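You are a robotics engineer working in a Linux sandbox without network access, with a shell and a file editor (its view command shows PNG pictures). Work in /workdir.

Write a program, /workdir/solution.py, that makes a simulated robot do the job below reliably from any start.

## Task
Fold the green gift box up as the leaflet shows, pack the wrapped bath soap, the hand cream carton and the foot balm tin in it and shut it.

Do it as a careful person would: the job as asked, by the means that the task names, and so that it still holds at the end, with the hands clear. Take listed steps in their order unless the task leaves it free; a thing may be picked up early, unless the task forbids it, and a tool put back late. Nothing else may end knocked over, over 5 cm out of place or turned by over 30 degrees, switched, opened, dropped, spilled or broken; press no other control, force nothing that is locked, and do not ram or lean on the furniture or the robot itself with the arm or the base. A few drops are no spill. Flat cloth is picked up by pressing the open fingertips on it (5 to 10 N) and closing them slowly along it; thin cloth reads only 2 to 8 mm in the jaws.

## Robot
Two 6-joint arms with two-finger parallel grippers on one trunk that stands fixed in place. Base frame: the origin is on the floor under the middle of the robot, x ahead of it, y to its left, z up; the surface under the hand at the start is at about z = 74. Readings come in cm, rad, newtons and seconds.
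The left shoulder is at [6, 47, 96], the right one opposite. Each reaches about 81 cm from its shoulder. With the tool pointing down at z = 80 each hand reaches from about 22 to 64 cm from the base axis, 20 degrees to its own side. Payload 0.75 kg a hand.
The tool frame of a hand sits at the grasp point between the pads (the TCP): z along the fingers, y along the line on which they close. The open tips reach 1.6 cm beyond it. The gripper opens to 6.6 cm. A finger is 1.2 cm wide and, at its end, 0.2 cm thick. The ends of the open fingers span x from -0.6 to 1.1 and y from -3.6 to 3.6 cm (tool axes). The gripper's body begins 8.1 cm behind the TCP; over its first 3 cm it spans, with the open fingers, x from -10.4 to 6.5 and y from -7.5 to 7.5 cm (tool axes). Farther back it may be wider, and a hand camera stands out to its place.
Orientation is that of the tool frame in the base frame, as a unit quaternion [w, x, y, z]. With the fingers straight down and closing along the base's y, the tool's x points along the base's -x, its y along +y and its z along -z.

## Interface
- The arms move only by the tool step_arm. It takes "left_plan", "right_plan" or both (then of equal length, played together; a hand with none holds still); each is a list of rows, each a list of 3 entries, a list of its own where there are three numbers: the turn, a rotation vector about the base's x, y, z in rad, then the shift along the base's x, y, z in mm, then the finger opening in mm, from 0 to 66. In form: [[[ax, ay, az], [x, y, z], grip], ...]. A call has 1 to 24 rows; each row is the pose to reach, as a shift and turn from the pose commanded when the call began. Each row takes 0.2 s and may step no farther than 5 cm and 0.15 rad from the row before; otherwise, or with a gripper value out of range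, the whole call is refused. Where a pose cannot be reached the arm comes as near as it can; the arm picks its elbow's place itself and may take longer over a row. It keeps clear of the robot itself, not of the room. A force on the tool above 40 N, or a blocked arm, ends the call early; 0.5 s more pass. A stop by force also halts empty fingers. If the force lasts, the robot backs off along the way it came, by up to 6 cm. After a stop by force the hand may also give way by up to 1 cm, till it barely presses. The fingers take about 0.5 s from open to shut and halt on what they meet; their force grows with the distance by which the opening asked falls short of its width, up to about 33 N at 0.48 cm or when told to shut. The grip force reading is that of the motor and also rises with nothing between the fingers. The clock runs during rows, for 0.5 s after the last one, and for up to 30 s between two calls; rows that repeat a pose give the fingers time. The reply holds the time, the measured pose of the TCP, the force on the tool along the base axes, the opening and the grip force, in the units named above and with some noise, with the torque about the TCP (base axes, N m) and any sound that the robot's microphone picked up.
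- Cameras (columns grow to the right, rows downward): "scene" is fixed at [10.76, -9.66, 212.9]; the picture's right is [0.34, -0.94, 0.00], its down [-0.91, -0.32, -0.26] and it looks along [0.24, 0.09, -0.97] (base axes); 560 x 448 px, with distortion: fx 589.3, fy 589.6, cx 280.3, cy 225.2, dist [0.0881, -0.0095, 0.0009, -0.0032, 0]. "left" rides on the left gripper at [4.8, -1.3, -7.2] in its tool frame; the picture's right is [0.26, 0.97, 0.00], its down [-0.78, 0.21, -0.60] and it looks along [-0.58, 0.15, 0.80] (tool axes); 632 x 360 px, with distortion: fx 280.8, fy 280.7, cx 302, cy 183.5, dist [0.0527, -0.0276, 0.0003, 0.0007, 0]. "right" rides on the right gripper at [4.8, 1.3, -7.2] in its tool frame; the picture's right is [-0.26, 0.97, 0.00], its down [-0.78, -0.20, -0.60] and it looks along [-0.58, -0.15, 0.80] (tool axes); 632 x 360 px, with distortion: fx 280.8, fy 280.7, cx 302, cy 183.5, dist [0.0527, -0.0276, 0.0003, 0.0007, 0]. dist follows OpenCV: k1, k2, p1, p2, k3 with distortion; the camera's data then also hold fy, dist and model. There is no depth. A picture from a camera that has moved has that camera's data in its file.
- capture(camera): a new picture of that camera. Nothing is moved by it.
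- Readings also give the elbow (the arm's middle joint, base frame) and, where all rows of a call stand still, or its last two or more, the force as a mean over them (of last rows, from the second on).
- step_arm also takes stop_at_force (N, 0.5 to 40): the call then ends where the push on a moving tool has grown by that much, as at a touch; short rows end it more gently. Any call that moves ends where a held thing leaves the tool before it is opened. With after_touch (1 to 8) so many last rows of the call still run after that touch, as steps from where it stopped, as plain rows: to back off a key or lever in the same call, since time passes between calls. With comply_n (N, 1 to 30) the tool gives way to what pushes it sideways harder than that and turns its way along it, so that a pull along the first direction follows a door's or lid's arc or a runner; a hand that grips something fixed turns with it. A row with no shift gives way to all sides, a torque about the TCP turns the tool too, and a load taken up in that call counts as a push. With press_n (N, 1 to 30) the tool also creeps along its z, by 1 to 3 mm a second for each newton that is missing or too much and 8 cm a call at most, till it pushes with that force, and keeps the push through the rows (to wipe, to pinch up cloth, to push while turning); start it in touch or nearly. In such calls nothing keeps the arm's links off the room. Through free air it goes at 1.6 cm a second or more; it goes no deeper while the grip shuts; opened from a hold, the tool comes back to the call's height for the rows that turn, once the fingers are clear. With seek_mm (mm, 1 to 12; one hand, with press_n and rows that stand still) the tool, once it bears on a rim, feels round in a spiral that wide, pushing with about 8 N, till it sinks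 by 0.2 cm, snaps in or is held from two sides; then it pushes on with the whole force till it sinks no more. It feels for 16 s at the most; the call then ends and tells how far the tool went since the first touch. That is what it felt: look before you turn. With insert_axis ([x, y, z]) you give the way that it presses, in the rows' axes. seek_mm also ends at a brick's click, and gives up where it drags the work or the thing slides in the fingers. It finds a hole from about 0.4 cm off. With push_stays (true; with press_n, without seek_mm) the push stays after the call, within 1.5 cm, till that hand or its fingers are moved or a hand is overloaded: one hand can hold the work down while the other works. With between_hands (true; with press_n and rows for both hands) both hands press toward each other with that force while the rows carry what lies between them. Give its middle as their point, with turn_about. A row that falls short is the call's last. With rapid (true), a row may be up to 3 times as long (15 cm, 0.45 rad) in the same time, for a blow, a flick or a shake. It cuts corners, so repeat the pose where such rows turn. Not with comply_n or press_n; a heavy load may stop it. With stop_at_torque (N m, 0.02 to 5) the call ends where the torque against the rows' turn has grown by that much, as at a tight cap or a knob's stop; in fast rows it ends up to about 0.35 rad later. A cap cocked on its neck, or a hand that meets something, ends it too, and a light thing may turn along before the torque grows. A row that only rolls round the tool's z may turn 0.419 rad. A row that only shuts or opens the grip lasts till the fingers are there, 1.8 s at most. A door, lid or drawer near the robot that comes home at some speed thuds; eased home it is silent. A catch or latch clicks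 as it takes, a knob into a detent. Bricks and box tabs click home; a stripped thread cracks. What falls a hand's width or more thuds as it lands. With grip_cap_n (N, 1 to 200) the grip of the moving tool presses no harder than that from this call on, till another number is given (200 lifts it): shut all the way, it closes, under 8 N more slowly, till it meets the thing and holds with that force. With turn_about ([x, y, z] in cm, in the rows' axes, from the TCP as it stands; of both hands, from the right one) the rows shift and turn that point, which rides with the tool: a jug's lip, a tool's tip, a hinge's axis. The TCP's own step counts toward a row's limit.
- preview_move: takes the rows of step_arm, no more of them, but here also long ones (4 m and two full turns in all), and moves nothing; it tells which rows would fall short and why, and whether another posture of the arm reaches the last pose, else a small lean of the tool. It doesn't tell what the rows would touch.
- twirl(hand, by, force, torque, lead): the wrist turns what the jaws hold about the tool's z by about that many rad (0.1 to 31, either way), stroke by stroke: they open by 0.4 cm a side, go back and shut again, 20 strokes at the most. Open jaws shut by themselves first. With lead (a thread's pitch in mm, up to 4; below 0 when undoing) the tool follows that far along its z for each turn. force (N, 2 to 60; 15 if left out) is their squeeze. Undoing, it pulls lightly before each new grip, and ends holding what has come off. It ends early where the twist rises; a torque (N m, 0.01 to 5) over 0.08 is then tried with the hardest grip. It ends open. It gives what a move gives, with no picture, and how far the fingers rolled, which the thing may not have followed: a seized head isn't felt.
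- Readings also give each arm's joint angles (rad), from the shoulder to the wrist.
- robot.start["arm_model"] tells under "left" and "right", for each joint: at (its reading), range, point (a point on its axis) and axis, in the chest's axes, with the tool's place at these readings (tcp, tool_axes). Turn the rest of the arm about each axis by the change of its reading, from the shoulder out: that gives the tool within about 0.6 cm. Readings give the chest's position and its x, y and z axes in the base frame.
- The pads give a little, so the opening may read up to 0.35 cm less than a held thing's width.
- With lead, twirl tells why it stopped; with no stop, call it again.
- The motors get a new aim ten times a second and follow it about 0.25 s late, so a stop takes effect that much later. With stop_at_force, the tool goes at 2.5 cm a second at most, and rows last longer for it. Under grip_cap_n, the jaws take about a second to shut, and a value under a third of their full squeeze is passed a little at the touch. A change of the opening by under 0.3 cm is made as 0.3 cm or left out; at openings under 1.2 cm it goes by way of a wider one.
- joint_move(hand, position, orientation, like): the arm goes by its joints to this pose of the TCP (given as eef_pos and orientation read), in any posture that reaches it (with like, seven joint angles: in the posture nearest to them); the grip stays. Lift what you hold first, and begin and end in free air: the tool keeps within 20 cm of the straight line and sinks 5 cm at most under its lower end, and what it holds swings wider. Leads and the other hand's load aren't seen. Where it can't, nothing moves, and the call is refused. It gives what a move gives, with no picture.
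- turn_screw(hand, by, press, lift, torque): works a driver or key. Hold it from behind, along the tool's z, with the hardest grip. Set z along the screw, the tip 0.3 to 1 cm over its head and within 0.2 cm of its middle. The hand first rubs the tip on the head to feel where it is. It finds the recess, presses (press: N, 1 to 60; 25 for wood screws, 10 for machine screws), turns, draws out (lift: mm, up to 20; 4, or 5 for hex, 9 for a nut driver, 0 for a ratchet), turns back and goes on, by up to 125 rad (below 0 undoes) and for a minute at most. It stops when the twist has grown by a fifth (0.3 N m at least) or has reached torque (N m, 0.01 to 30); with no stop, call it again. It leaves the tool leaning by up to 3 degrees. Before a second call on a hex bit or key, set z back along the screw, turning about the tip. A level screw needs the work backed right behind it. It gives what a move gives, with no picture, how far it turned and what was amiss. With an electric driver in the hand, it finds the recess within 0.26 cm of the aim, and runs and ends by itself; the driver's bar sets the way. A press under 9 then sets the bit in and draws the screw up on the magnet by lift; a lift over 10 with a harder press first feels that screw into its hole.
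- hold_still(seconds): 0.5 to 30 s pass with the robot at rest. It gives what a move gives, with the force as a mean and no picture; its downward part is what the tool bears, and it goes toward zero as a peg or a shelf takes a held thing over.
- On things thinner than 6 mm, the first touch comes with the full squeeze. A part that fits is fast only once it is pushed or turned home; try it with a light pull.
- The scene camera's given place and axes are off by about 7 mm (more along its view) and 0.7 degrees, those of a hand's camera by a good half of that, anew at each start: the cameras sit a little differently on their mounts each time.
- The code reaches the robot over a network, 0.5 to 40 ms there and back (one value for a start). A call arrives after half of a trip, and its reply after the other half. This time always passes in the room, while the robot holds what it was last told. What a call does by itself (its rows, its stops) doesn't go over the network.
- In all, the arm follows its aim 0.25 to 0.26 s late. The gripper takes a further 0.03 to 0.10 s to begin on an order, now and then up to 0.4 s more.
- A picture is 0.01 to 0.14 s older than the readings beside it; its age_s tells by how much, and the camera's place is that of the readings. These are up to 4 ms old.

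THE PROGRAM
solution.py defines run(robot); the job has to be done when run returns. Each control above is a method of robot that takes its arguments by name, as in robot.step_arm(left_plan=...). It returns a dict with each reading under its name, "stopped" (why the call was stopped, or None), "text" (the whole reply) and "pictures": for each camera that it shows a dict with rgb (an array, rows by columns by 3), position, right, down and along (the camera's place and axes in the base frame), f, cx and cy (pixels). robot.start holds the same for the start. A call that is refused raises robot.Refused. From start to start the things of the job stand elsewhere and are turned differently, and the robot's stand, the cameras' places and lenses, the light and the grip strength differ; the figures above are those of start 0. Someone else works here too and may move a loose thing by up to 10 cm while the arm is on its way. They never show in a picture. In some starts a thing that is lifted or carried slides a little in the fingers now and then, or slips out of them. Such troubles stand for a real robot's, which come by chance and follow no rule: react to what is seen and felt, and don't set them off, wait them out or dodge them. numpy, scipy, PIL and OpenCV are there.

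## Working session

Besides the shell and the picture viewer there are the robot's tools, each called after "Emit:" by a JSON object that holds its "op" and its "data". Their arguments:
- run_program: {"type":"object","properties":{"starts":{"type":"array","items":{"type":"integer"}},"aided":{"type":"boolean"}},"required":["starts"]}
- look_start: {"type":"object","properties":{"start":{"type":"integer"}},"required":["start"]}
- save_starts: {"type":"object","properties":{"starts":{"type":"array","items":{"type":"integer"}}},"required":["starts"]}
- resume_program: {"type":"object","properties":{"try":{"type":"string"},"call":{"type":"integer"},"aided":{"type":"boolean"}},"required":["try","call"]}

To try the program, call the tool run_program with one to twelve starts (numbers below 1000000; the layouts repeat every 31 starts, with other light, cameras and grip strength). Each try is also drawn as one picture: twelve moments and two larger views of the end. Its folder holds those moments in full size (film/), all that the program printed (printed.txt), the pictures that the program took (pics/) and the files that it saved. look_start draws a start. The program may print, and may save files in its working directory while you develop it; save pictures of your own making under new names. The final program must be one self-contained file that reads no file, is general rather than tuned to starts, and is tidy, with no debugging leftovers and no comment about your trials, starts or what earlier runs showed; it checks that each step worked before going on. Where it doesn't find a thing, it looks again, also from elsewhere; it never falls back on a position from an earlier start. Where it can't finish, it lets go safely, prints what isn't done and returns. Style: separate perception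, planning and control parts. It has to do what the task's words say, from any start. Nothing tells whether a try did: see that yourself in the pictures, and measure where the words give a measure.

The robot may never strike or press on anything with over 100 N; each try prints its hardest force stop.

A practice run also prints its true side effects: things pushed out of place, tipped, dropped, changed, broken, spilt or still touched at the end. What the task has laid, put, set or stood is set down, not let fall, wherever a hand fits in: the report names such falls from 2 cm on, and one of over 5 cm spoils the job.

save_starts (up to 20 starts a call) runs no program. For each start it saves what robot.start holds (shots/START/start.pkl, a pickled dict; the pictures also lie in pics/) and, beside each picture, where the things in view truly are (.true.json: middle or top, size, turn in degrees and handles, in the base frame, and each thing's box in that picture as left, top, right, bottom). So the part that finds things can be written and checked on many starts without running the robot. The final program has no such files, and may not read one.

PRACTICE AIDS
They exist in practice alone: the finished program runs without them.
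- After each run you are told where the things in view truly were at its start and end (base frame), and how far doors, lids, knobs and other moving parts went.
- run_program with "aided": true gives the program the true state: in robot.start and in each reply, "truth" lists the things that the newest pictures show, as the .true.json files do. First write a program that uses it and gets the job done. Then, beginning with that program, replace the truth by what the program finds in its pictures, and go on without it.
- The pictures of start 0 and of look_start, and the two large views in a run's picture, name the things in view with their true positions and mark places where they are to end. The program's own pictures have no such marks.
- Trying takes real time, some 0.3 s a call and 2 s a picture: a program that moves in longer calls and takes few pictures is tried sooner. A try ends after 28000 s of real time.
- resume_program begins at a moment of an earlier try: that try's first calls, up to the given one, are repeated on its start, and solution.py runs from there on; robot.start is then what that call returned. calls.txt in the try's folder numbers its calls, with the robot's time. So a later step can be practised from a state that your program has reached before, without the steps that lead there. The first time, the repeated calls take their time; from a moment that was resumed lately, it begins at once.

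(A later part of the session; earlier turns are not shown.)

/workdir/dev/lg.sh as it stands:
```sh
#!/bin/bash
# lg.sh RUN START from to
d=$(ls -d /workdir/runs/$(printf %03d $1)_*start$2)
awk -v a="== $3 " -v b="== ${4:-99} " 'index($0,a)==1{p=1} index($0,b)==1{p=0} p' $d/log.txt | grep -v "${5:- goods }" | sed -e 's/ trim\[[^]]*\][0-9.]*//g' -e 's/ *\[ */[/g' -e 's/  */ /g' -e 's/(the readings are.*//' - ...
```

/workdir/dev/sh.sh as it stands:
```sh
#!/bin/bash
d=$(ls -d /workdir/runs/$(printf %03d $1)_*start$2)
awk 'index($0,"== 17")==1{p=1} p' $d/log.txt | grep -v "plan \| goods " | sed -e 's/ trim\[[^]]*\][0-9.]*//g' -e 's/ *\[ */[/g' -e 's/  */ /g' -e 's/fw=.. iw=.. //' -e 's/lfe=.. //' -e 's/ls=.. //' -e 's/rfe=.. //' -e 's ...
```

Emit:
{"op": "run_program", "data": {"starts": [365,366,373,374,375,376,377,378], "aided": true}}

```text
start 365: the program ran to its end; ended at 1731 s after 1010 calls; force stops 1, the hardest at 40 N; side effects: gb box lid is still touched; picture: runs/128_start365/film.png
truly, at the start (base frame, cm): green gift box middle [28.2, 14.6, 74.1], turned 21.0 degrees; wrapped bath soap middle [23.6, -19.4, 75.1], turned 116.0 degrees; green gift box inside top [28.1, 14.7, 74.3], turned 21.0 degrees; hand cream carton middle [46.5, -8.8, 75.1], turned -148.0 degrees; foot balm tin middle [39.4, -22.5, 75.1], turned 111.0 degrees; green gift box inner wall middle [34.4, -1.5, 74.1], turned to -0.0 degrees (shut 90.0, open 0.0); green gift box wall top middle [33.4, 1.2, 74.1], turned to -0.0 degrees (shut 90.0, open 0.0); green gift box front wall middle [32.3, 4.0, 74.1], turned to -0.0 degrees (shut 90.0, open 0.0); green gift box right side middle [39.7, 19.1, 74.1], turned to 0.0 degrees (shut 90.0, open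 0.0); green gift box right front ear middle [43.7, 8.6, 74.1], turned to -0.0 degrees (shut 90.0, open 0.0); green gift box back wall middle [24.1, 25.1, 74.1], turned to -0.0 degrees (shut 90.0, open 0.0); green gift box left front ear middle [20.8, -0.4, 74.1], turned to -0.0 degrees (shut 90.0, open 0.0); green gift box left side middle [16.7, 10.1, 74.1], turned to 0.0 degrees (shut 90.0, open 0.0); green gift box right back ear middle [35.6, 29.5, 74.1], turned to 0.0 degrees (shut 90.0, open 0.0); leaflet middle [62.1, 31.0, 87.3], turned -79.0 degrees; green gift box lid middle [20.2, 35.2, 74.1], turned to -0.0 degrees (shut 90.0, open 0.0)
truly, at the end (base frame, cm): green gift box middle [44.5, -7.1, 74.1], turned 13.0 degrees; wrapped bath soap middle [47.6, -8.0, 75.4], turned -77.0 degrees; green gift box inside top [44.5, -7.0, 74.3], turned 13.0 degrees; hand cream carton middle [40.1, -7.2, 75.4], turned 104.0 degrees; foot balm tin middle [45.3, -1.8, 75.4], turned -37.0 degrees; green gift box back wall middle [42.6, 1.3, 76.8], turned to 90.5 degrees (shut 90.0, open 0.0); green gift box wall top middle [46.4, -15.3, 79.5], turned to 87.5 degrees (shut 90.0, open 0.0); green gift box right back ear middle [49.3, 2.5, 76.8], turned to 90.1 degrees (shut 90.0, open 0.0); green gift box front wall middle [46.5, -15.6, 76.8], turned to 89.5 degrees (shut 90.0, open 0.0); green gift box left back ear middle [36.1, -0.5, 76.8], turned to 90.2 degrees (shut 90.0, open 0.0); green gift box inner wall middle [46.3, -14.9, 76.9], turned to 91.7 degrees (shut 90.0, open 0.0); green gift box lid middle [44.0, -4.8, 84.7], turned to 49.7 degrees (shut 90.0, open 0.0); green gift box lid flap middle [45.8, -12.9, 89.1], turned to 61.6 degrees (shut 90.0, open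 0.0); green gift box right lid wing middle [53.3, -4.3, 83.3], turned to 90.8 degrees (shut 90.0, open 0.0); green gift box left lid wing middle [35.4, -8.4, 83.3], turned to 89.7 degrees (shut 90.0, open 0.0); green gift box right side middle [54.0, -5.0, 76.8], turned to 89.1 degrees (shut 90.0, open 0.0)
truly, parts that move: green gift box inner wall turns from 90 (shut) to 0 (open) degrees: -0 at the start, -0.1 to 110.9 on the way, 91.7 at the end; green gift box wall top turns from 90 (shut) to 0 (open) degrees: -0 at the start, -0.1 to 87.5 on the way, 87.5 at the end; green gift box front wall turns from 90 (shut) to 0 (open) degrees: -0 at the start, -0.1 to 90.6 on the way, 89.5 at the end; green gift box right side turns from 90 (shut) to 0 (open) degrees: 0 at the start, 0 to 140.3 on the way, 89.1 at the end; green gift box right front ear turns from 90 (shut) to 0 (open) degrees: -0 at the start, -11.7 to 157.6 on the way, 89.6 at the end; green gift box back wall turns from 90 (shut) to 0 (open) degrees: -0 at the start, -1.3 to 90.5 on the way, 90.5 at the end; green gift box left front ear turns from 90 (shut) to 0 (open) degrees: -0 at the start, -29 to 161.5 on the way, 89.6 at the end; green gift box left side turns from 90 (shut) to 0 (open) degrees: 0 at the start, 0 to 147.3 on the way, 89.1 at the end
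9 Trying again: a move was stopped: stopped in row 8 (left hand): the force on the tool passed its limit at 40 N
17 Trying again: the flap does not hang where it can be tucked in.
17 Trying again: the flap does not hang where it can be tucked in.
17 Trying again: the flap does not hang where it can be tucked in.
17 Trying again: the flap does not hang where it can be tucked in.
17 Trying again: the flap does not hang where it can be tucked in.
17 Trying again: the flap does not hang where it can be tucked in.
17 Trying again: the box does not look as it should.
17 FAILED Setback('the box does not look as it should')
#1010 [1061s] bw=90 fw=90 iw=92 lbe=90 lfe=90 llw=90 ls=89 l=50 lf=62 rbe=90 rfe=90 rlw=91 rs=89 wt=88

start 366: the program ran to its end; ended at 1555 s after 948 calls; force stops 0; side effects: none; picture: runs/128_start366/film.png
truly, at the start (base frame, cm): green gift box middle [34.4, 21.1, 74.1], turned 48.0 degrees; wrapped bath soap middle [43.8, -4.2, 75.1], turned -27.0 degrees; green gift box inside top [34.2, 21.3, 74.3], turned 48.0 degrees; hand cream carton middle [55.9, -20.6, 75.1], turned 92.0 degrees; foot balm tin middle [53.4, 2.3, 75.1], turned -116.0 degrees; green gift box right side middle [42.6, 30.3, 74.1], turned to 0.0 degrees (shut 90.0, open 0.0); green gift box right front ear middle [51.0, 22.7, 74.1], turned to -0.0 degrees (shut 90.0, open 0.0); green gift box right back ear middle [34.3, 37.8, 74.1], turned to 0.0 degrees (shut 90.0, open 0.0); green gift box front wall middle [42.8, 13.5, 74.1], turned to -0.0 degrees (shut 90.0, open 0.0); leaflet middle [66.1, 36.0, 87.3], turned -53.0 degrees; green gift box wall top middle [45.0, 11.5, 74.1], turned to -0.0 degrees (shut 90.0, open 0.0); green gift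 box back wall middle [26.0, 28.7, 74.1], turned to -0.0 degrees (shut 90.0, open 0.0); green gift box inner wall middle [47.2, 9.6, 74.1], turned to -0.0 degrees (shut 90.0, open 0.0); green gift box left side middle [26.1, 12.0, 74.1], turned to 0.0 degrees (shut 90.0, open 0.0); green gift box right lid wing middle [25.3, 44.6, 74.1], turned to 0.0 degrees (shut 90.0, open 0.0); green gift box left front ear middle [34.5, 4.5, 74.1], turned to -0.0 degrees (shut 90.0, open 0.0)
truly, at the end (base frame, cm): green gift box middle [45.5, -6.4, 74.1], turned 11.0 degrees; green gift box inside top [45.5, -6.3, 74.3], turned 11.0 degrees; green gift box wall top middle [47.1, -14.6, 79.5], turned to 86.7 degrees (shut 90.0, open 0.0); leaflet middle [66.1, 36.0, 87.3], turned -53.0 degrees; green gift box front wall middle [47.2, -15.0, 76.8], turned to 89.5 degrees (shut 90.0, open 0.0); green gift box inner wall middle [47.0, -14.3, 76.9], turned to 92.5 degrees (shut 90.0, open 0.0); green gift box lid flap middle [47.0, -13.8, 76.6], turned to 85.2 degrees (shut 90.0, open 0.0); green gift box left side middle [36.0, -8.3, 76.8], turned to 89.7 degrees (shut 90.0, open 0.0); green gift box lid middle [45.4, -5.7, 79.1], turned to 94.6 degrees (shut 90.0, open 0.0)
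truly, parts that move: green gift box right side turns from 90 (shut) to 0 (open) degrees: 0 at the start, 0 to 142.2 on the way, 89.7 at the end; green gift box right front ear turns from 90 (shut) to 0 (open) degrees: -0 at the start, -16.2 to 160.7 on the way, 89.6 at the end; green gift box right back ear turns from 90 (shut) to 0 (open) degrees: 0 at the start, -16.1 to 158.7 on the way, 89.5 at the end; green gift box front wall turns from 90 (shut) to 0 (open) degrees: -0 at the start, -0.1 to 91.1 on the way, 89.5 at the end; green gift box wall top turns from 90 (shut) to 0 (open) degrees: -0 at the start, -0.1 to 86.8 on the way, 86.7 at the end; green gift box back wall turns from 90 (shut) to 0 (open) degrees: -0 at the start, -1.2 to 90.6 on the way, 87.8 at the end; green gift box inner wall turns from 90 (shut) to 0 (open) degrees: -0 at the start, -0.5 to 110 on the way, 92.5 at the end; green gift box left side turns from 90 (shut) to 0 (open) degrees: 0 at the start, 0 to 145.3 on the way, 89.7 at the end
17 Trying again: the flap does not hang where it can be tucked in.
17 Trying again: the flap does not hang where it can be tucked in.
17 Trying again: the flap does not hang where it can be tucked in.
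17 Trying again: the flap does not hang where it can be tucked in.
17 Trying again: the flap does not hang where it can be tucked in.
17 Trying again: the flap does not hang where it can be tucked in.
17 Trying again: the flap does not hang where it can be tucked in.
#948 [965s] bw=88 fw=90 iw=92 lbe=93 lfe=90 llw=88 ls=90 l=95 lf=85 rbe=90 rfe=90 rlw=90 rs=90 wt=87

start 373: the program ran to its end; ended at 1377 s after 823 calls; force stops 1, the hardest at 40 N; side effects: none; picture: runs/128_start373/film.png
truly, at the start (base frame, cm): green gift box middle [38.9, 23.2, 74.1], turned 32.0 degrees; wrapped bath soap middle [62.7, -11.3, 75.1], turned 172.0 degrees; green gift box inside top [38.8, 23.4, 74.3], turned 32.0 degrees; hand cream carton middle [31.5, -20.0, 75.1], turned 122.0 degrees; foot balm tin middle [52.0, -3.4, 75.1], turned 112.0 degrees; green gift box back wall middle [32.9, 32.8, 74.1], turned to -0.0 degrees (shut 90.0, open 0.0); green gift box left side middle [28.4, 16.7, 74.1], turned to 0.0 degrees (shut 90.0, open 0.0); green gift box left back ear middle [22.5, 26.2, 74.1], turned to 0.0 degrees (shut 90.0, open 0.0); green gift box left front ear middle [34.4, 7.1, 74.1], turned to -0.0 degrees (shut 90.0, open 0.0); green gift box front wall middle [44.9, 13.6, 74.1], turned to -0.0 degrees (shut 90.0, open 0.0); green gift box right side middle [49.3, 29.7, 74.1], turned to 0.0 degrees (shut 90.0, open 0.0); green gift box right back ear middle [43.4, 39.3, 74.1], turned to 0.0 degrees (shut 90.0, open 0.0); green gift box wall top middle [46.5, 11.1, 74.1], turned to -0.0 degrees (shut 90.0, open 0.0); green gift box lid middle [27.2, 42.0, 74.1], turned to -0.0 degrees (shut 90.0, open 0.0); green gift box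 left lid wing middle [17.4, 36.3, 74.1], turned to 0.0 degrees (shut 90.0, open 0.0); green gift box inner wall middle [48.0, 8.6, 74.1], turned to -0.0 degrees (shut 90.0, open 0.0)
truly, at the end (base frame, cm): green gift box middle [35.6, 0.7, 74.1], turned -9.0 degrees; wrapped bath soap middle [38.1, -2.7, 75.4], turned -98.0 degrees; foot balm tin middle [38.3, 4.7, 75.4], turned 46.0 degrees; green gift box wall top middle [34.3, -7.5, 79.5], turned to 87.1 degrees (shut 90.0, open 0.0); green gift box back wall middle [36.9, 9.4, 76.8], turned to 87.7 degrees (shut 90.0, open 0.0); green gift box front wall middle [34.3, -7.8, 76.8], turned to 89.5 degrees (shut 90.0, open 0.0); green gift box right front ear middle [41.0, -8.5, 76.8], turned to 89.6 degrees (shut 90.0, open 0.0); green gift box inner wall middle [34.4, -7.1, 76.9], turned to 92.1 degrees (shut 90.0, open 0.0); green gift box lid flap middle [34.5, -6.7, 77.0], turned to 86.5 degrees (shut 90.0, open 0.0); green gift box right back ear middle [43.5, 8.0, 76.8], turned to 89.5 degrees (shut 90.0, open 0.0)
truly, parts that move: green gift box back wall turns from 90 (shut) to 0 (open) degrees: -0 at the start, -1.4 to 90.5 on the way, 87.7 at the end; green gift box left side turns from 90 (shut) to 0 (open) degrees: 0 at the start, 0 to 147.3 on the way, 89.6 at the end; green gift box left back ear turns from 90 (shut) to 0 (open) degrees: 0 at the start, -28.4 to 157.5 on the way, 89.5 at the end; green gift box left front ear turns from 90 (shut) to 0 (open) degrees: -0 at the start, -28.4 to 159.9 on the way, 89.6 at the end; green gift box front wall turns from 90 (shut) to 0 (open) degrees: -0 at the start, -0.1 to 90.5 on the way, 89.5 at the end; green gift box right side turns from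 90 (shut) to 0 (open) degrees: 0 at the start, 0 to 147.7 on the way, 89.6 at the end; green gift box right back ear turns from 90 (shut) to 0 (open) degrees: 0 at the start, -29.9 to 157.8 on the way, 89.5 at the end; green gift box wall top turns from 90 (shut) to 0 (open) degrees: -0 at the start, -0.1 to 87.3 on the way, 87.1 at the end
9 Trying again: a move was stopped: stopped in row 10 (left hand): the force on the tool passed its limit at 40 
13 Trying again: the box does not look as it should.
13 Trying again: the box does not look as it should.
13 Trying again: the box does not look as it should.
13 Trying again: the box does not look as it should.
#823 [813s] bw=88 fw=90 iw=92 lbe=90 lfe=90 llw=89 ls=90 l=93 lf=86 rbe=90 rfe=90 rlw=91 rs=90 wt=87

start 374: the program ran to its end; ended at 759 s after 508 calls; force stops 0; side effects: gb box back is still touched; picture: runs/128_start374/film.png
truly, at the start (base frame, cm): green gift box middle [47.3, 13.9, 74.1], turned -14.0 degrees; wrapped bath soap middle [66.0, -12.6, 75.1], turned -178.0 degrees; green gift box inside top [47.4, 14.0, 74.3], turned -14.0 degrees; hand cream carton middle [42.0, -30.0, 75.1], turned -179.0 degrees; foot balm tin middle [48.8, -15.0, 75.1], turned -153.0 degrees; green gift box left side middle [35.4, 16.9, 74.1], turned to 0.0 degrees (shut 90.0, open 0.0); green gift box left front ear middle [32.6, 6.0, 74.1], turned to -0.0 degrees (shut 90.0, open 0.0); green gift box front wall middle [44.5, 2.9, 74.1], turned to -0.0 degrees (shut 90.0, open 0.0); green gift box wall top middle [43.8, 0.0, 74.1], turned to -0.0 degrees (shut 90.0, open 0.0); green gift box left back ear middle [38.2, 27.8, 74.1], turned to 0.0 degrees (shut 90.0, open 0.0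); green gift box inner wall middle [43.1, -2.8, 74.1], turned to -0.0 degrees (shut 90.0, open 0.0); green gift box back wall middle [50.1, 24.9, 74.1], turned to -0.0 degrees (shut 90.0, open 0.0); green gift box right side middle [59.3, 10.8, 74.1], turned to 0.0 degrees (shut 90.0, open 0.0); green gift box right front ear middle [56.5, -0.1, 74.1], turned to -0.0 degrees (shut 90.0, open 0.0); green gift box left lid wing middle [41.9, 38.4, 74.1], turned to 0.0 degrees (shut 90.0, open 0.0); green gift box lid middle [52.8, 35.3, 74.1], turned to 0.0 degrees (shut 90.0, open 0.0)
truly, at the end (base frame, cm): green gift box middle [39.1, 0.9, 74.1], turned -11.0 degrees; wrapped bath soap middle [42.1, -42.0, 75.1], turned -134.0 degrees; green gift box inside top [39.2, 1.1, 74.3], turned -11.0 degrees; hand cream carton middle [42.0, -30.0, 75.1], turned -179.0 degrees; foot balm tin middle [55.3, -37.6, 75.1], turned 178.0 degrees; green gift box back wall middle [41.3, 12.0, 74.1], turned to 0.0 degrees (shut 90.0, open 0.0); green gift box left front ear middle [30.7, -6.0, 77.1], turned to 90.1 degrees (shut 90.0, open 0.0); green gift box left back ear middle [33.8, 10.4, 77.1], turned to 88.6 degrees (shut 90.0, open 0.0); green gift box lid middle [43.3, 22.6, 74.2], turned to 0.1 degrees (shut 90.0, open 0.0); green gift box wall top middle [36.5, -13.2, 74.2], turned to 0.4 degrees (shut 90.0, open 0.0); green gift box front wall middle [37.0, -10.2, 74.2], turned to 0.4 degrees (shut 90.0, open 0.0); green gift box inner wall middle [35.9, -16.1, 74.2], turned to -0.0 degrees (shut 90.0, open 0.0); green gift box left side middle [29.4, 2.7, 76.8], turned to 84.5 degrees (shut 90.0, open 0.0); green gift box right lid wing middle [54.4, 20.9, 74.2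], turned to 0.2 degrees (shut 90.0, open 0.0); green gift box left lid wing middle [32.3, 25.1, 74.2], turned to 0.2 degrees (shut 90.0, open 0.0); green gift box right side middle [48.9, -0.9, 76.8], turned to 84.9 degrees (shut 90.0, open 0.0)
truly, parts that move: green gift box left side turns from 90 (shut) to 0 (open) degrees: 0 at the start, 0 to 149.4 on the way, 84.5 at the end; green gift box left front ear turns from 90 (shut) to 0 (open) degrees: -0 at the start, -37.2 to 162.4 on the way, 90.1 at the end; green gift box front wall turns from 90 (shut) to 0 (open) degrees: -0 at the start, -0.1 to 0.6 on the way, 0.4 at the end; green gift box wall top turns from 90 (shut) to 0 (open) degrees: -0 at the start, -0.1 to 0.5 on the way, 0.4 at the end; green gift box left back ear turns from 90 (shut) to 0 (open) degrees: 0 at the start, -37.1 to 158.9 on the way, 88.6 at the end; green gift box inner wall turns from 90 (shut) to 0 (open) degrees: -0 at the start, -0 to -0 on the way, -0 at the end; green gift box back wall turns from 90 (shut) to 0 (open) degrees: -0 at the start, -0.9 to 0.6 on the way, 0 at the end; green gift box right side turns from 90 (shut) to 0 (open) degrees: 0 at the start, 0 to 146.7 on the way, 84.9 at the end
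7 Trying again: the fingers did not take the card.
7 Trying again: the fingers did not take the card.
7 Trying again: the fingers did not take the card.
7 Trying again: the fingers did not take the card.
7 Trying again: the fingers did not take the card.
7 Trying again: the fingers did not take the card.
7 Trying again: the fingers did not take the card.
7 FAILED Setback('the fingers did not take the card')
#508 [431s] lbe=89 lfe=90 ls=84 rbe=88 rfe=89 rs=85

start 375: the program ran to its end; ended at 1280 s after 759 calls; force stops 1, the hardest at 40 N; side effects: none; picture: runs/128_start375/film.png
truly, at the start (base frame, cm): green gift box middle [50.2, 25.0, 74.1], turned 18.0 degrees; wrapped bath soap middle [47.2, -24.5, 75.1], turned -108.0 degrees; green gift box inside top [50.1, 25.1, 74.3], turned 18.0 degrees; hand cream carton middle [37.0, -9.6, 75.1], turned -70.0 degrees; foot balm tin middle [55.0, -13.0, 75.1], turned 26.0 degrees; green gift box left side middle [38.5, 21.2, 74.1], turned to 0.0 degrees (shut 90.0, open 0.0); green gift box left front ear middle [42.0, 10.5, 74.1], turned to -0.0 degrees (shut 90.0, open 0.0); green gift box left back ear middle [35.0, 31.9, 74.1], turned to 0.0 degrees (shut 90.0, open 0.0); green gift box front wall middle [53.7, 14.2, 74.1], turned to -0.0 degrees (shut 90.0, open 0.0); green gift box wall top middle [54.6, 11.4, 74.1], turned to -0.0 degrees (shut 90.0, open 0.0); green gift box inner wall middle [55.5, 8.6, 74.1], turned to -0.0 degrees (shut 90.0, open 0.0); green gift box back wall middle [46.7, 35.7, 74.1], turned to -0.0 degrees (shut 90.0, open 0.0); green gift box left lid wing middle [32.5, 42.9, 74.1], turned to 0.0 degrees (shut 90.0, open 0.0); green gift box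 lid middle [43.3, 46.0, 74.1], turned to 0.0 degrees (shut 90.0, open 0.0); green gift box right side middle [61.9, 28.8, 74.1], turned to 0.0 degrees (shut 90.0, open 0.0); green gift box right front ear middle [65.4, 18.1, 74.1], turned to -0.0 degrees (shut 90.0, open 0.0)
truly, at the end (base frame, cm): green gift box middle [39.2, -1.6, 74.1], turned -11.0 degrees; wrapped bath soap middle [40.8, -4.8, 75.4], turned -102.0 degrees; foot balm tin middle [41.8, 2.8, 75.4], turned 77.0 degrees; green gift box wall top middle [37.5, -9.8, 79.5], turned to 83.5 degrees (shut 90.0, open 0.0); green gift box front wall middle [37.5, -10.1, 76.8], turned to 89.5 degrees (shut 90.0, open 0.0); green gift box inner wall middle [37.6, -9.4, 76.9], turned to 95.7 degrees (shut 90.0, open 0.0); green gift box right front ear middle [44.1, -11.1, 76.8], turned to 89.6 degrees (shut 90.0, open 0.0); green gift box lid flap middle [37.7, -9.0, 77.1], turned to 87.0 degrees (shut 90.0, open 0.0); green gift box back wall middle [40.9, 7.0, 76.8], turned to 87.6 degrees (shut 90.0, open 0.0)
truly, parts that move: green gift box left side turns from 90 (shut) to 0 (open) degrees: 0 at the start, 0 to 144.1 on the way, 89.6 at the end; green gift box left front ear turns from 90 (shut) to 0 (open) degrees: -0 at the start, -22.8 to 158.8 on the way, 89.6 at the end; green gift box left back ear turns from 90 (shut) to 0 (open) degrees: 0 at the start, -22.7 to 160 on the way, 89.5 at the end; green gift box front wall turns from 90 (shut) to 0 (open) degrees: -0 at the start, -0.2 to 90.6 on the way, 89.5 at the end; green gift box wall top turns from 90 (shut) to 0 (open) degrees: -0 at the start, -0.3 to 84.4 on the way, 83.5 at the end; green gift box inner wall turns from 90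 (shut) to 0 (open) degrees: -0 at the start, -0.2 to 122.6 on the way, 95.7 at the end; green gift box back wall turns from 90 (shut) to 0 (open) degrees: -0 at the start, -1.6 to 90.5 on the way, 87.6 at the end; green gift box left lid wing turns from 90 (shut) to 0 (open) degrees: 0 at the start, -0.2 to 159.5 on the way, 89.8 at the end
9 Trying again: a move was stopped: stopped in row 9 (left hand): the force on the tool passed its limit at 40 N
#759 [750s] bw=88 fw=90 iw=96 lbe=90 lfe=90 llw=90 ls=90 l=93 lf=87 rbe=90 rfe=90 rlw=91 rs=90 wt=84

start 376: the program ran to its end; ended at 1105 s after 630 calls; force stops 0; side effects: none; picture: runs/128_start376/film.png
truly, at the start (base frame, cm): green gift box middle [42.7, 12.9, 74.1], turned 13.0 degrees; wrapped bath soap middle [57.4, -27.0, 75.1], turned 100.0 degrees; green gift box inside top [42.7, 13.0, 74.3], turned 13.0 degrees; hand cream carton middle [37.3, -25.2, 75.1], turned -78.0 degrees; foot balm tin middle [57.9, -15.3, 75.1], turned 105.0 degrees; green gift box left side middle [30.7, 10.0, 74.1], turned to 0.0 degrees (shut 90.0, open 0.0); green gift box left front ear middle [33.3, -0.9, 74.1], turned to -0.0 degrees (shut 90.0, open 0.0); green gift box left back ear middle [28.2, 21.0, 74.1], turned to 0.0 degrees (shut 90.0, open 0.0); green gift box front wall middle [45.3, 1.8, 74.1], turned to -0.0 degrees (shut 90.0, open 0.0); green gift box wall top middle [46.0, -1.1, 74.1], turned to -0.0 degrees (shut 90.0, open 0.0); green gift box inner wall middle [46.6, -3.9, 74.1], turned to -0.0 degrees (shut 90.0, open 0.0); green gift box back wall middle [40.1, 23.9, 74.1], turned to -0.0 degrees (shut 90.0, open 0.0); green gift box left lid wing middle [26.6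, 32.2, 74.1], turned to 0.0 degrees (shut 90.0, open 0.0); green gift box right side middle [54.7, 15.7, 74.1], turned to 0.0 degrees (shut 90.0, open 0.0); green gift box right front ear middle [57.2, 4.7, 74.1], turned to -0.0 degrees (shut 90.0, open 0.0); green gift box lid middle [37.6, 34.4, 74.1], turned to -0.0 degrees (shut 90.0, open 0.0)
truly, at the end (base frame, cm): green gift box middle [37.0, 1.4, 74.1], turned -6.0 degrees; wrapped bath soap middle [39.2, -0.9, 75.4], turned -95.0 degrees; foot balm tin middle [38.9, 5.8, 75.4], turned 150.0 degrees; green gift box back wall middle [37.9, 10.1, 76.8], turned to 87.7 degrees (shut 90.0, open 0.0); green gift box wall top middle [36.1, -6.9, 79.5], turned to 87.4 degrees (shut 90.0, open 0.0); green gift box front wall middle [36.1, -7.2, 76.8], turned to 89.5 degrees (shut 90.0, open 0.0); green gift box inner wall middle [36.2, -6.5, 76.9], turned to 91.8 degrees (shut 90.0, open 0.0); green gift box right back ear middle [44.5, 9.0, 76.8], turned to 89.5 degrees (shut 90.0, open 0.0); green gift box right front ear middle [42.8, -7.6, 76.8], turned to 89.6 degrees (shut 90.0, open 0.0); green gift box lid flap middle [36.2, -6.1, 76.8], turned to 86.1 degrees (shut 90.0, open 0.0)
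truly, parts that move: green gift box left side turns from 90 (shut) to 0 (open) degrees: 0 at the start, 0 to 147.6 on the way, 89.6 at the end; green gift box left front ear turns from 90 (shut) to 0 (open) degrees: -0 at the start, -30.2 to 158.5 on the way, 89.6 at the end; green gift box left back ear turns from 90 (shut) to 0 (open) degrees: 0 at the start, -30.2 to 161.6 on the way, 89.5 at the end; green gift box front wall turns from 90 (shut) to 0 (open) degrees: -0 at the start, -0.1 to 91 on the way, 89.5 at the end; green gift box wall top turns from 90 (shut) to 0 (open) degrees: -0 at the start, -0.1 to 87.5 on the way, 87.4 at the end; green gift box inner wall turns from 90 (shut) to 0 (open) degrees: -0 at the start, -0.1 to 109.6 on the way, 91.8 at the end; green gift box back wall turns from 90 (shut) to 0 (open) degrees: -0 at the start, -1.8 to 90.6 on the way, 87.7 at the end; green gift box left lid wing turns from 90 (shut) to 0 (open) degrees: 0 at the start, 0 to 160.7 on the way, 90 at the end
#630 [661s] bw=88 fw=90 iw=92 lbe=90 lfe=90 llw=90 ls=90 l=94 lf=86 rbe=90 rfe=90 rlw=90 rs=90 wt=87

start 377: the program ran to its end; ended at 1239 s after 725 calls; force stops 3, the hardest at 41 N; side effects: none; picture: runs/128_start377/film.png
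truly, at the start (base frame, cm): green gift box middle [38.0, 3.6, 74.1], turned 27.0 degrees; wrapped bath soap middle [50.9, -31.3, 75.1], turned -172.0 degrees; green gift box inside top [37.9, 3.8, 74.3], turned 27.0 degrees; hand cream carton middle [37.6, -39.4, 75.1], turned 121.0 degrees; foot balm tin middle [40.6, -24.5, 75.1], turned 101.0 degrees; green gift box left side middle [27.0, -1.9, 74.1], turned to 0.0 degrees (shut 90.0, open 0.0); green gift box front wall middle [43.1, -6.5, 74.1], turned to -0.0 degrees (shut 90.0, open 0.0); green gift box left front ear middle [32.0, -12.0, 74.1], turned to -0.0 degrees (shut 90.0, open 0.0); green gift box back wall middle [32.9, 13.7, 74.1], turned to -0.0 degrees (shut 90.0, open 0.0); green gift box wall top middle [44.4, -9.2, 74.1], turned to -0.0 degrees (shut 90.0, open 0.0); green gift box left back ear middle [21.9, 8.1, 74.1], turned to 0.0 degrees (shut 90.0, open 0.0); green gift box right side middle [49.0, 9.1, 74.1], turned to -0.0 degrees (shut 90.0, open 0.0); green gift box inner wall middle [45.7, -11.8, 74.1], turned to -0.0 degrees (shut 90.0, open 0.0); green gift box right front ear middle [54.0, -0.9, 74.1], turned to -0.0 degrees (shut 90.0, open 0.0); green gift box right back ear middle [43.9, 19.2, 74.1], turned to 0.0 degrees (shut 90.0, open 0.0); green gift box lid middle [28.1, 23.4, 74.1], turned to -0.0 degrees (shut 90.0, open 0.0)
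truly, at the end (base frame, cm): green gift box middle [34.9, -0.9, 74.1], turned -8.0 degrees; wrapped bath soap middle [37.2, -4.1, 75.4], turned -98.0 degrees; foot balm tin middle [37.7, 3.5, 75.4], turned -22.0 degrees; green gift box wall top middle [33.8, -9.1, 79.5], turned to 83.1 degrees (shut 90.0, open 0.0); green gift box front wall middle [33.7, -9.5, 76.8], turned to 89.5 degrees (shut 90.0, open 0.0); green gift box right front ear middle [40.5, -10.0, 76.8], turned to 89.6 degrees (shut 90.0, open 0.0); green gift box inner wall middle [33.8, -8.8, 76.9], turned to 96.1 degrees (shut 90.0, open 0.0); green gift box lid flap middle [33.9, -8.3, 76.9], turned to 86.2 degrees (shut 90.0, open 0.0); green gift box back wall middle [36.1, 7.8, 76.8], turned to 87.7 degrees (shut 90.0, open 0.0); green gift box right back ear middle [42.7, 6.5, 76.8], turned to 89.5 degrees (shut 90.0, open 0.0)
truly, parts that move: green gift box left side turns from 90 (shut) to 0 (open) degrees: 0 at the start, 0 to 145.2 on the way, 89.6 at the end; green gift box front wall turns from 90 (shut) to 0 (open) degrees: -0 at the start, -0.1 to 90.5 on the way, 89.5 at the end; green gift box left front ear turns from 90 (shut) to 0 (open) degrees: -0 at the start, -26.8 to 161.2 on the way, 89.6 at the end; green gift box back wall turns from 90 (shut) to 0 (open) degrees: -0 at the start, -1.7 to 90.5 on the way, 87.7 at the end; green gift box wall top turns from 90 (shut) to 0 (open) degrees: -0 at the start, -0.1 to 84 on the way, 83.1 at the end; green gift box left back ear turns from 90 (shut) to 0 (open) degrees: 0 at the start, -26.8 to 157.9 on the way, 89.5 at the end; green gift box right side turns from 90 (shut) to 0 (open) degrees: -0 at the start, -0 to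 145.6 on the way, 89.6 at the end; green gift box inner wall turns from 90 (shut) to 0 (open) degrees: -0 at the start, -0 to 118.9 on the way, 96.1 at the end
8 Trying again: a move was stopped: stopped in row 2 (right hand): the force on the tool passed its limit at 40 
10 Trying again: a move was stopped: stopped in row 4 (left hand): the force on the tool passed its limit at 41 N
11 Trying again: a move was stopped: stopped in row 12 (left hand): the force on the tool passed its limit at 40 
#725 [762s] bw=88 fw=90 iw=96 lbe=90 lfe=90 llw=89 ls=90 l=94 lf=86 rbe=90 rfe=90 rlw=91 rs=90 wt=83

start 378: the program ran to its end; ended at 1272 s after 736 calls; force stops 1, the hardest at 40 N; side effects: none; picture: runs/128_start378/film.png
truly, at the start (base frame, cm): green gift box middle [40.2, 26.2, 74.1], turned 16.0 degrees; wrapped bath soap middle [45.4, -5.7, 75.1], turned 22.0 degrees; green gift box inside top [40.2, 26.3, 74.3], turned 16.0 degrees; hand cream carton middle [28.1, -1.1, 75.1], turned 148.0 degrees; foot balm tin middle [34.6, -12.2, 75.1], turned 27.0 degrees; green gift box right back ear middle [49.0, 40.3, 74.1], turned to 0.0 degrees (shut 90.0, open 0.0); green gift box right side middle [52.1, 29.5, 74.1], turned to 0.0 degrees (shut 90.0, open 0.0); green gift box back wall middle [37.2, 37.1, 74.1], turned to -0.0 degrees (shut 90.0, open 0.0); leaflet middle [67.7, 31.5, 87.3], turned -88.0 degrees; green gift box right lid wing middle [45.0, 50.8, 74.1], turned to 0.0 degrees (shut 90.0, open 0.0); green gift box left front ear middle [31.4, 12.0, 74.1], turned to -0.0 degrees (shut 90.0, open 0.0); green gift box lid middle [34.3, 47.5, 74.1], turned to 0.0 degrees (shut 90.0, open 0.0); green gift box right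 front ear middle [55.1, 18.6, 74.1], turned to -0.0 degrees (shut 90.0, open 0.0); green gift box front wall middle [43.3, 15.2, 74.1], turned to -0.0 degrees (shut 90.0, open 0.0); green gift box inner wall middle [44.9, 9.5, 74.1], turned to -0.0 degrees (shut 90.0, open 0.0); green gift box left back ear middle [25.3, 33.7, 74.1], turned to 0.0 degrees (shut 90.0, open 0.0)
truly, at the end (base frame, cm): green gift box middle [35.5, 0.0, 74.1], turned -8.0 degrees; wrapped bath soap middle [37.6, -3.3, 75.4], turned 81.0 degrees; foot balm tin middle [38.3, 4.6, 75.4], turned -101.0 degrees; green gift box wall top middle [34.3, -8.3, 79.5], turned to 85.0 degrees (shut 90.0, open 0.0); leaflet middle [67.7, 31.5, 87.3], turned -88.0 degrees; green gift box front wall middle [34.3, -8.6, 76.8], turned to 89.5 degrees (shut 90.0, open 0.0); green gift box right front ear middle [41.0, -9.2, 76.8], turned to 89.6 degrees (shut 90.0, open 0.0); green gift box back wall middle [36.7, 8.7, 76.8], turned to 87.7 degrees (shut 90.0, open 0.0); green gift box inner wall middle [34.4, -7.9, 76.9], turned to 94.2 degrees (shut 90.0, open 0.0); green gift box lid flap middle [34.4, -7.4, 77.0], turned to 86.7 degrees (shut 90.0, open 0.0); green gift box right back ear middle [43.4, 7.3, 76.8], turned to 89.5 degrees (shut 90.0, open 0.0)
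truly, parts that move: green gift box right back ear turns from 90 (shut) to 0 (open) degrees: 0 at the start, -6.7 to 157.9 on the way, 89.5 at the end; green gift box right side turns from 90 (shut) to 0 (open) degrees: 0 at the start, 0 to 144 on the way, 89.6 at the end; green gift box back wall turns from 90 (shut) to 0 (open) degrees: -0 at the start, -1 to 90.5 on the way, 87.7 at the end; green gift box right lid wing turns from 90 (shut) to 0 (open) degrees: 0 at the start, 0 to 159.1 on the way, 90.8 at the end; green gift box left front ear turns from 90 (shut) to 0 (open) degrees: -0 at the start, -20.9 to 160.4 on the way, 89.6 at the end; green gift box lid turns from 90 (shut) to 0 (open) degrees: 0 at the start, -0.7 to 93.6 on the way, 93 at the end; green gift box right front ear turns from 90 (shut) to 0 (open) degrees: -0 at the start, -21.1 to 157.2 on the way, 89.6 at the end; green gift box front wall turns from 90 (shut) to 0 (open) degrees: -0 at the start, -0.1 to 90.5 on the way, 89.5 at the end
8 Trying again: a move was stopped: stopped in row 2 (right hand): the force on the tool passed its limit at 40 
#736 [771s] bw=88 fw=90 iw=94 lbe=90 lfe=90 llw=91 ls=90 l=93 lf=87 rbe=90 rfe=90 rlw=91 rs=90 wt=85
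```

```bash
cd /workdir; dev/lg.sh 128 374 6 | head -50; echo; dev/sh.sh 128 365 | head -60
```

```text
== 6 #223 fold the right front ear in[245s] lbe=89 lfe=-17 ls=84 rbe=88 rfe=-10 rs=85
 move Carry ('left side', 'left', 1, 0, 0)[38.6 20. -17.6] ->[39.5 0. -10. ]
 #271 approach l[38.6 20. -17.6] e[0.5 -0.4 -0. ] w0.001
 #280 move_box l[39.6 0.5 -9.9] e[0.5 -0.4 0.1] w0.001
 plan Ear ('right front ear', -1) 2.7 
 plan Pin ('left', (0, np.float64(11.5), 0.28), 30, 0, 270) 5.0 10.1
 #284 approach l[39.6 0.5 -9.9] e[0.5 -0.4 0. ] w0.000
 #292 approach r[39.6 0.5 -9.8] e[0.4 -0.4 0.1] rfe=-10/-10 w0.000
 #302 fold_ear r[39.6 0.5 -10. ] e[0.5 -0.4 0.1] rfe=89/89 rs=86/85 w0.000
== 7 #302 fold the left front ear in[302s] lbe=89 lfe=-17 ls=84 rbe=88 rfe=89 rs=85
 plan Ear ('left front ear', -1) 2.3 
 #306 approach r[39.6 0.5 -10. ] e[0.5 -0.4 0.1] lfe=-17/-17 w0.000
 #316 fold_ear r[39.4 0.6 -10.5] e[0.4 -0.4 0. ] lfe=-5/90 ls=85/85 w0.006
 plan Ear ('left front ear', -1) 2.1 
 #320 approach r[39.4 0.5 -10.5] e[0.4 -0.5 0. ] lfe=-3/90 w0.009
Trying again: the fingers did not take the card.
 #334 persist[39.4 0.6 -10.3] e[0.5 -0.4 0.2] lfe=-17/90 ls=84/85 w0.000
 plan Ear ('left front ear', -1) 2.2 
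 plan Pin ('left', (0, np.float64(11.5), 0.28), 30, 0, 270) 5.0 4.4
 #338 approach l[39.4 0.6 -10.3] e[0.5 -0.4 0.2] w0.000
 #347 approach r[39.4 0.6 -10.4] e[0.5 -0.4 0.1] lfe=-3/90 w0.001
Trying again: the fingers did not take the card.
 #361 persist[39.5 0.6 -10.3] e[0.6 -0.4 0.2] lfe=-17/90 ls=84/85 w0.000
 plan Ear ('left front ear', -1) 2.2 
 plan Pin ('left', (0, np.float64(11.5), 0.28), 30, 0, 270) 5.0 4.4
 #365 approach l[39.4 0.6 -10.4] e[0.5 -0.4 0.1] w0.000
 #374 approach r[39.5 0.5 -10.5] e[0.5 -0.4 0.1] lfe=-2/90 w0.001
Trying again: the fingers did not take the card.
 #388 persist[39.5 0.5 -10.5] e[0.5 -0.4 0.2] lfe=-16/90 ls=84/84 w0.000
 plan Ear ('left front ear', -1) 2.2 
 plan Pin ('left', (0, np.float64(11.5), 0.28), 30, 0, 270) 5.0 4.4
 #392 approach l[39.5 0.5 -10.5] e[0.5 -0.4 0.1] w0.000
 #401 approach r[39.5 0.5 -10.5] e[0.5 -0.4 0.1] lfe=-2/90 w0.001
Trying again: the fingers did not take the card.
 #415 persist[39.5 0.6 -10.5] e[0.5 -0.4 0.1] lfe=-20/90 ls=84/84 w0.000
 plan Ear ('left front ear', -1) 2.2 
 plan Pin ('left', (0, np.float64(11.5), 0.28), 30, 0, 270) 5.0 4.4
 #419 approach l[39.5 0.6 -10.5] e[0.5 -0.4 0. ] w0.000
 #427 approach r[39.5 0.6 -10.5] e[0.5 -0.4 0.2] lfe=-3/90 w0.001
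Trying again: the fingers did not take the card.
 #441 persist[39.5 0.6 -10.5] e[0.5 -0.4 0.2] lfe=-16/90 ls=85/84 w0.000
 plan Ear ('left front ear', -1) 2.2 
 plan Pin ('left', (0, np.float64(11.5), 0.28), 30, 0, 270) 5.0 4.4
 #445 approach l[39.5 0.6 -10.5] e[0.5 -0.4 0.1] w0.000
 #453 approach r[39.5 0.5 -10.6] e[0.5 -0.5 0.1] lfe=-3/90 w0.001
Trying again: the fingers did not take the card.
 #467 persist[39.6 0.5 -10.5] e[0.6 -0.5 0.3] lfe=-17/90 ls=84/84 w0.000
 plan Ear ('left front ear', -1) 2.3 
 plan Pin ('left', (0, np.float64(11.5), 0.28), 30, 0, 270) 5.0 4.4
 #471 approach l[39.5 0.5 -10.5] e[0.5 -0.5 0.2] w0.000

== 17 #812 shut the lid[849s] bw=24 llw=90 lf=62 rlw=91 
 #815 approach r[42.9 2.3 11.1] e[-0.3 0.9 -0. ] bw=11/24 l=17/-1 w0.000
 #823 approach l[42.9 2.3 11.1] e[-0.3 0.8 -0. ] bw=12/24 l=15/-1 w0.000
Trying again: the flap does not hang where it can be tucked in.
 #838 persist[42.9 2.6 8.9] e[-0.7 3. -2. ] bw=37/43 l=26/20 w0.002
 #841 approach r[43.1 0.7 10.5] e[-0.5 1.1 -0.4] bw=40/43 l=23/20 w0.002
 #844 approach r[43.2 0.5 10.6] e[-0.4 0.9 -0.2] bw=40/43 l=24/20 w0.002
 #851 approach l[43.1 0.4 10.7] e[-0.5 0.8 -0.2] bw=56/43 l=-2/20 w0.001
Trying again: the flap does not hang where it can be tucked in.
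 #866 persist[43.4 -0.4 10.5] e[-0.4 1.1 -0.4] bw=36/44 l=33/21 w0.005
 #869 approach r[43.4 -0.5 10.7] e[-0.4 1. -0.2] bw=40/44 l=27/21 w0.002
 #878 approach l[43.4 -0.6 10.5] e[-0.4 0.9 -0.4] bw=43/44 l=22/21 w0.001
Trying again: the flap does not hang where it can be tucked in.
 #892 persist[43.7 -1.7 10.7] e[-0.4 1. -0.4] bw=44/45 l=24/23 w0.005
 #895 approach r[43.7 -1.9 10.8] e[-0.4 0.8 -0.2] bw=43/45 l=25/23 w0.002
 #903 approach l[43.7 -1.9 10.8] e[-0.4 0.8 -0.3] bw=44/45 l=23/23 w0.000
Trying again: the flap does not hang where it can be tucked in.
 #917 persist[43.8 -2.8 10.8] e[-0.4 1. -0.2] bw=43/45 l=27/24 w0.004
 #920 approach r[43.9 -3. 10.9] e[-0.3 0.8 -0.1] bw=44/45 l=26/24 w0.002
 #927 approach l[43.8 -3. 10.9] e[-0.4 0.8 -0.2] bw=50/45 l=17/24 w0.000
Trying again: the flap does not hang where it can be tucked in.
 #941 persist[44. -4.1 11.6] e[-0.4 1. -0.4] bw=43/45 l=27/24 w0.004
 #944 approach r[44. -4.1 11.7] e[-0.4 1. -0.3] bw=43/45 l=27/24 w0.002
 #951 approach l[44. -4.3 11.6] e[-0.4 0.9 -0.3] bw=44/45 l=25/24 w0.000
Trying again: the flap does not hang where it can be tucked in.
 #965 persist[43.9 -5.2 12.1] e[-0.4 1. -0.4] bw=44/45 l=26/24 w0.004
 #968 approach r[43.9 -5.3 12.3] e[-0.4 0.9 -0.2] bw=43/45 l=27/24 w0.002
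 #977 approach l[43.9 -5.5 12.1] e[-0.4 0.7 -0.3] bw=47/45 l=19/24 w0.000
 #984 swing_lid r[43.9 -5.5 12.1] e[-0.4 0.7 -0.3] w0.293
Trying again: the box does not look as it should.
 #993 persist[43.7 -4.4 12.6] e[-0.8 2.7 -0.2] bw=69/46 l=-1/26 w0.003
 #996 approach r[44.1 -6. 12.6] e[-0.4 1.1 -0.3] bw=43/46 l=30/26 w0.002
 #1003 approach l[44.1 -6.2 12.6] e[-0.4 0.9 -0.2] bw=50/46 l=19/26 w0.003
 #1010 swing_lid r[44.1 -6.2 12.6] e[-0.4 0.9 -0.1] w0.297
FAILED Setback('the box does not look as it should')
travel err[0.4 0.6 1. ][-0. 0.1 -0.2]
#1010[1061s] bw=90 llw=90 l=50 lf=62 rlw=91 
```

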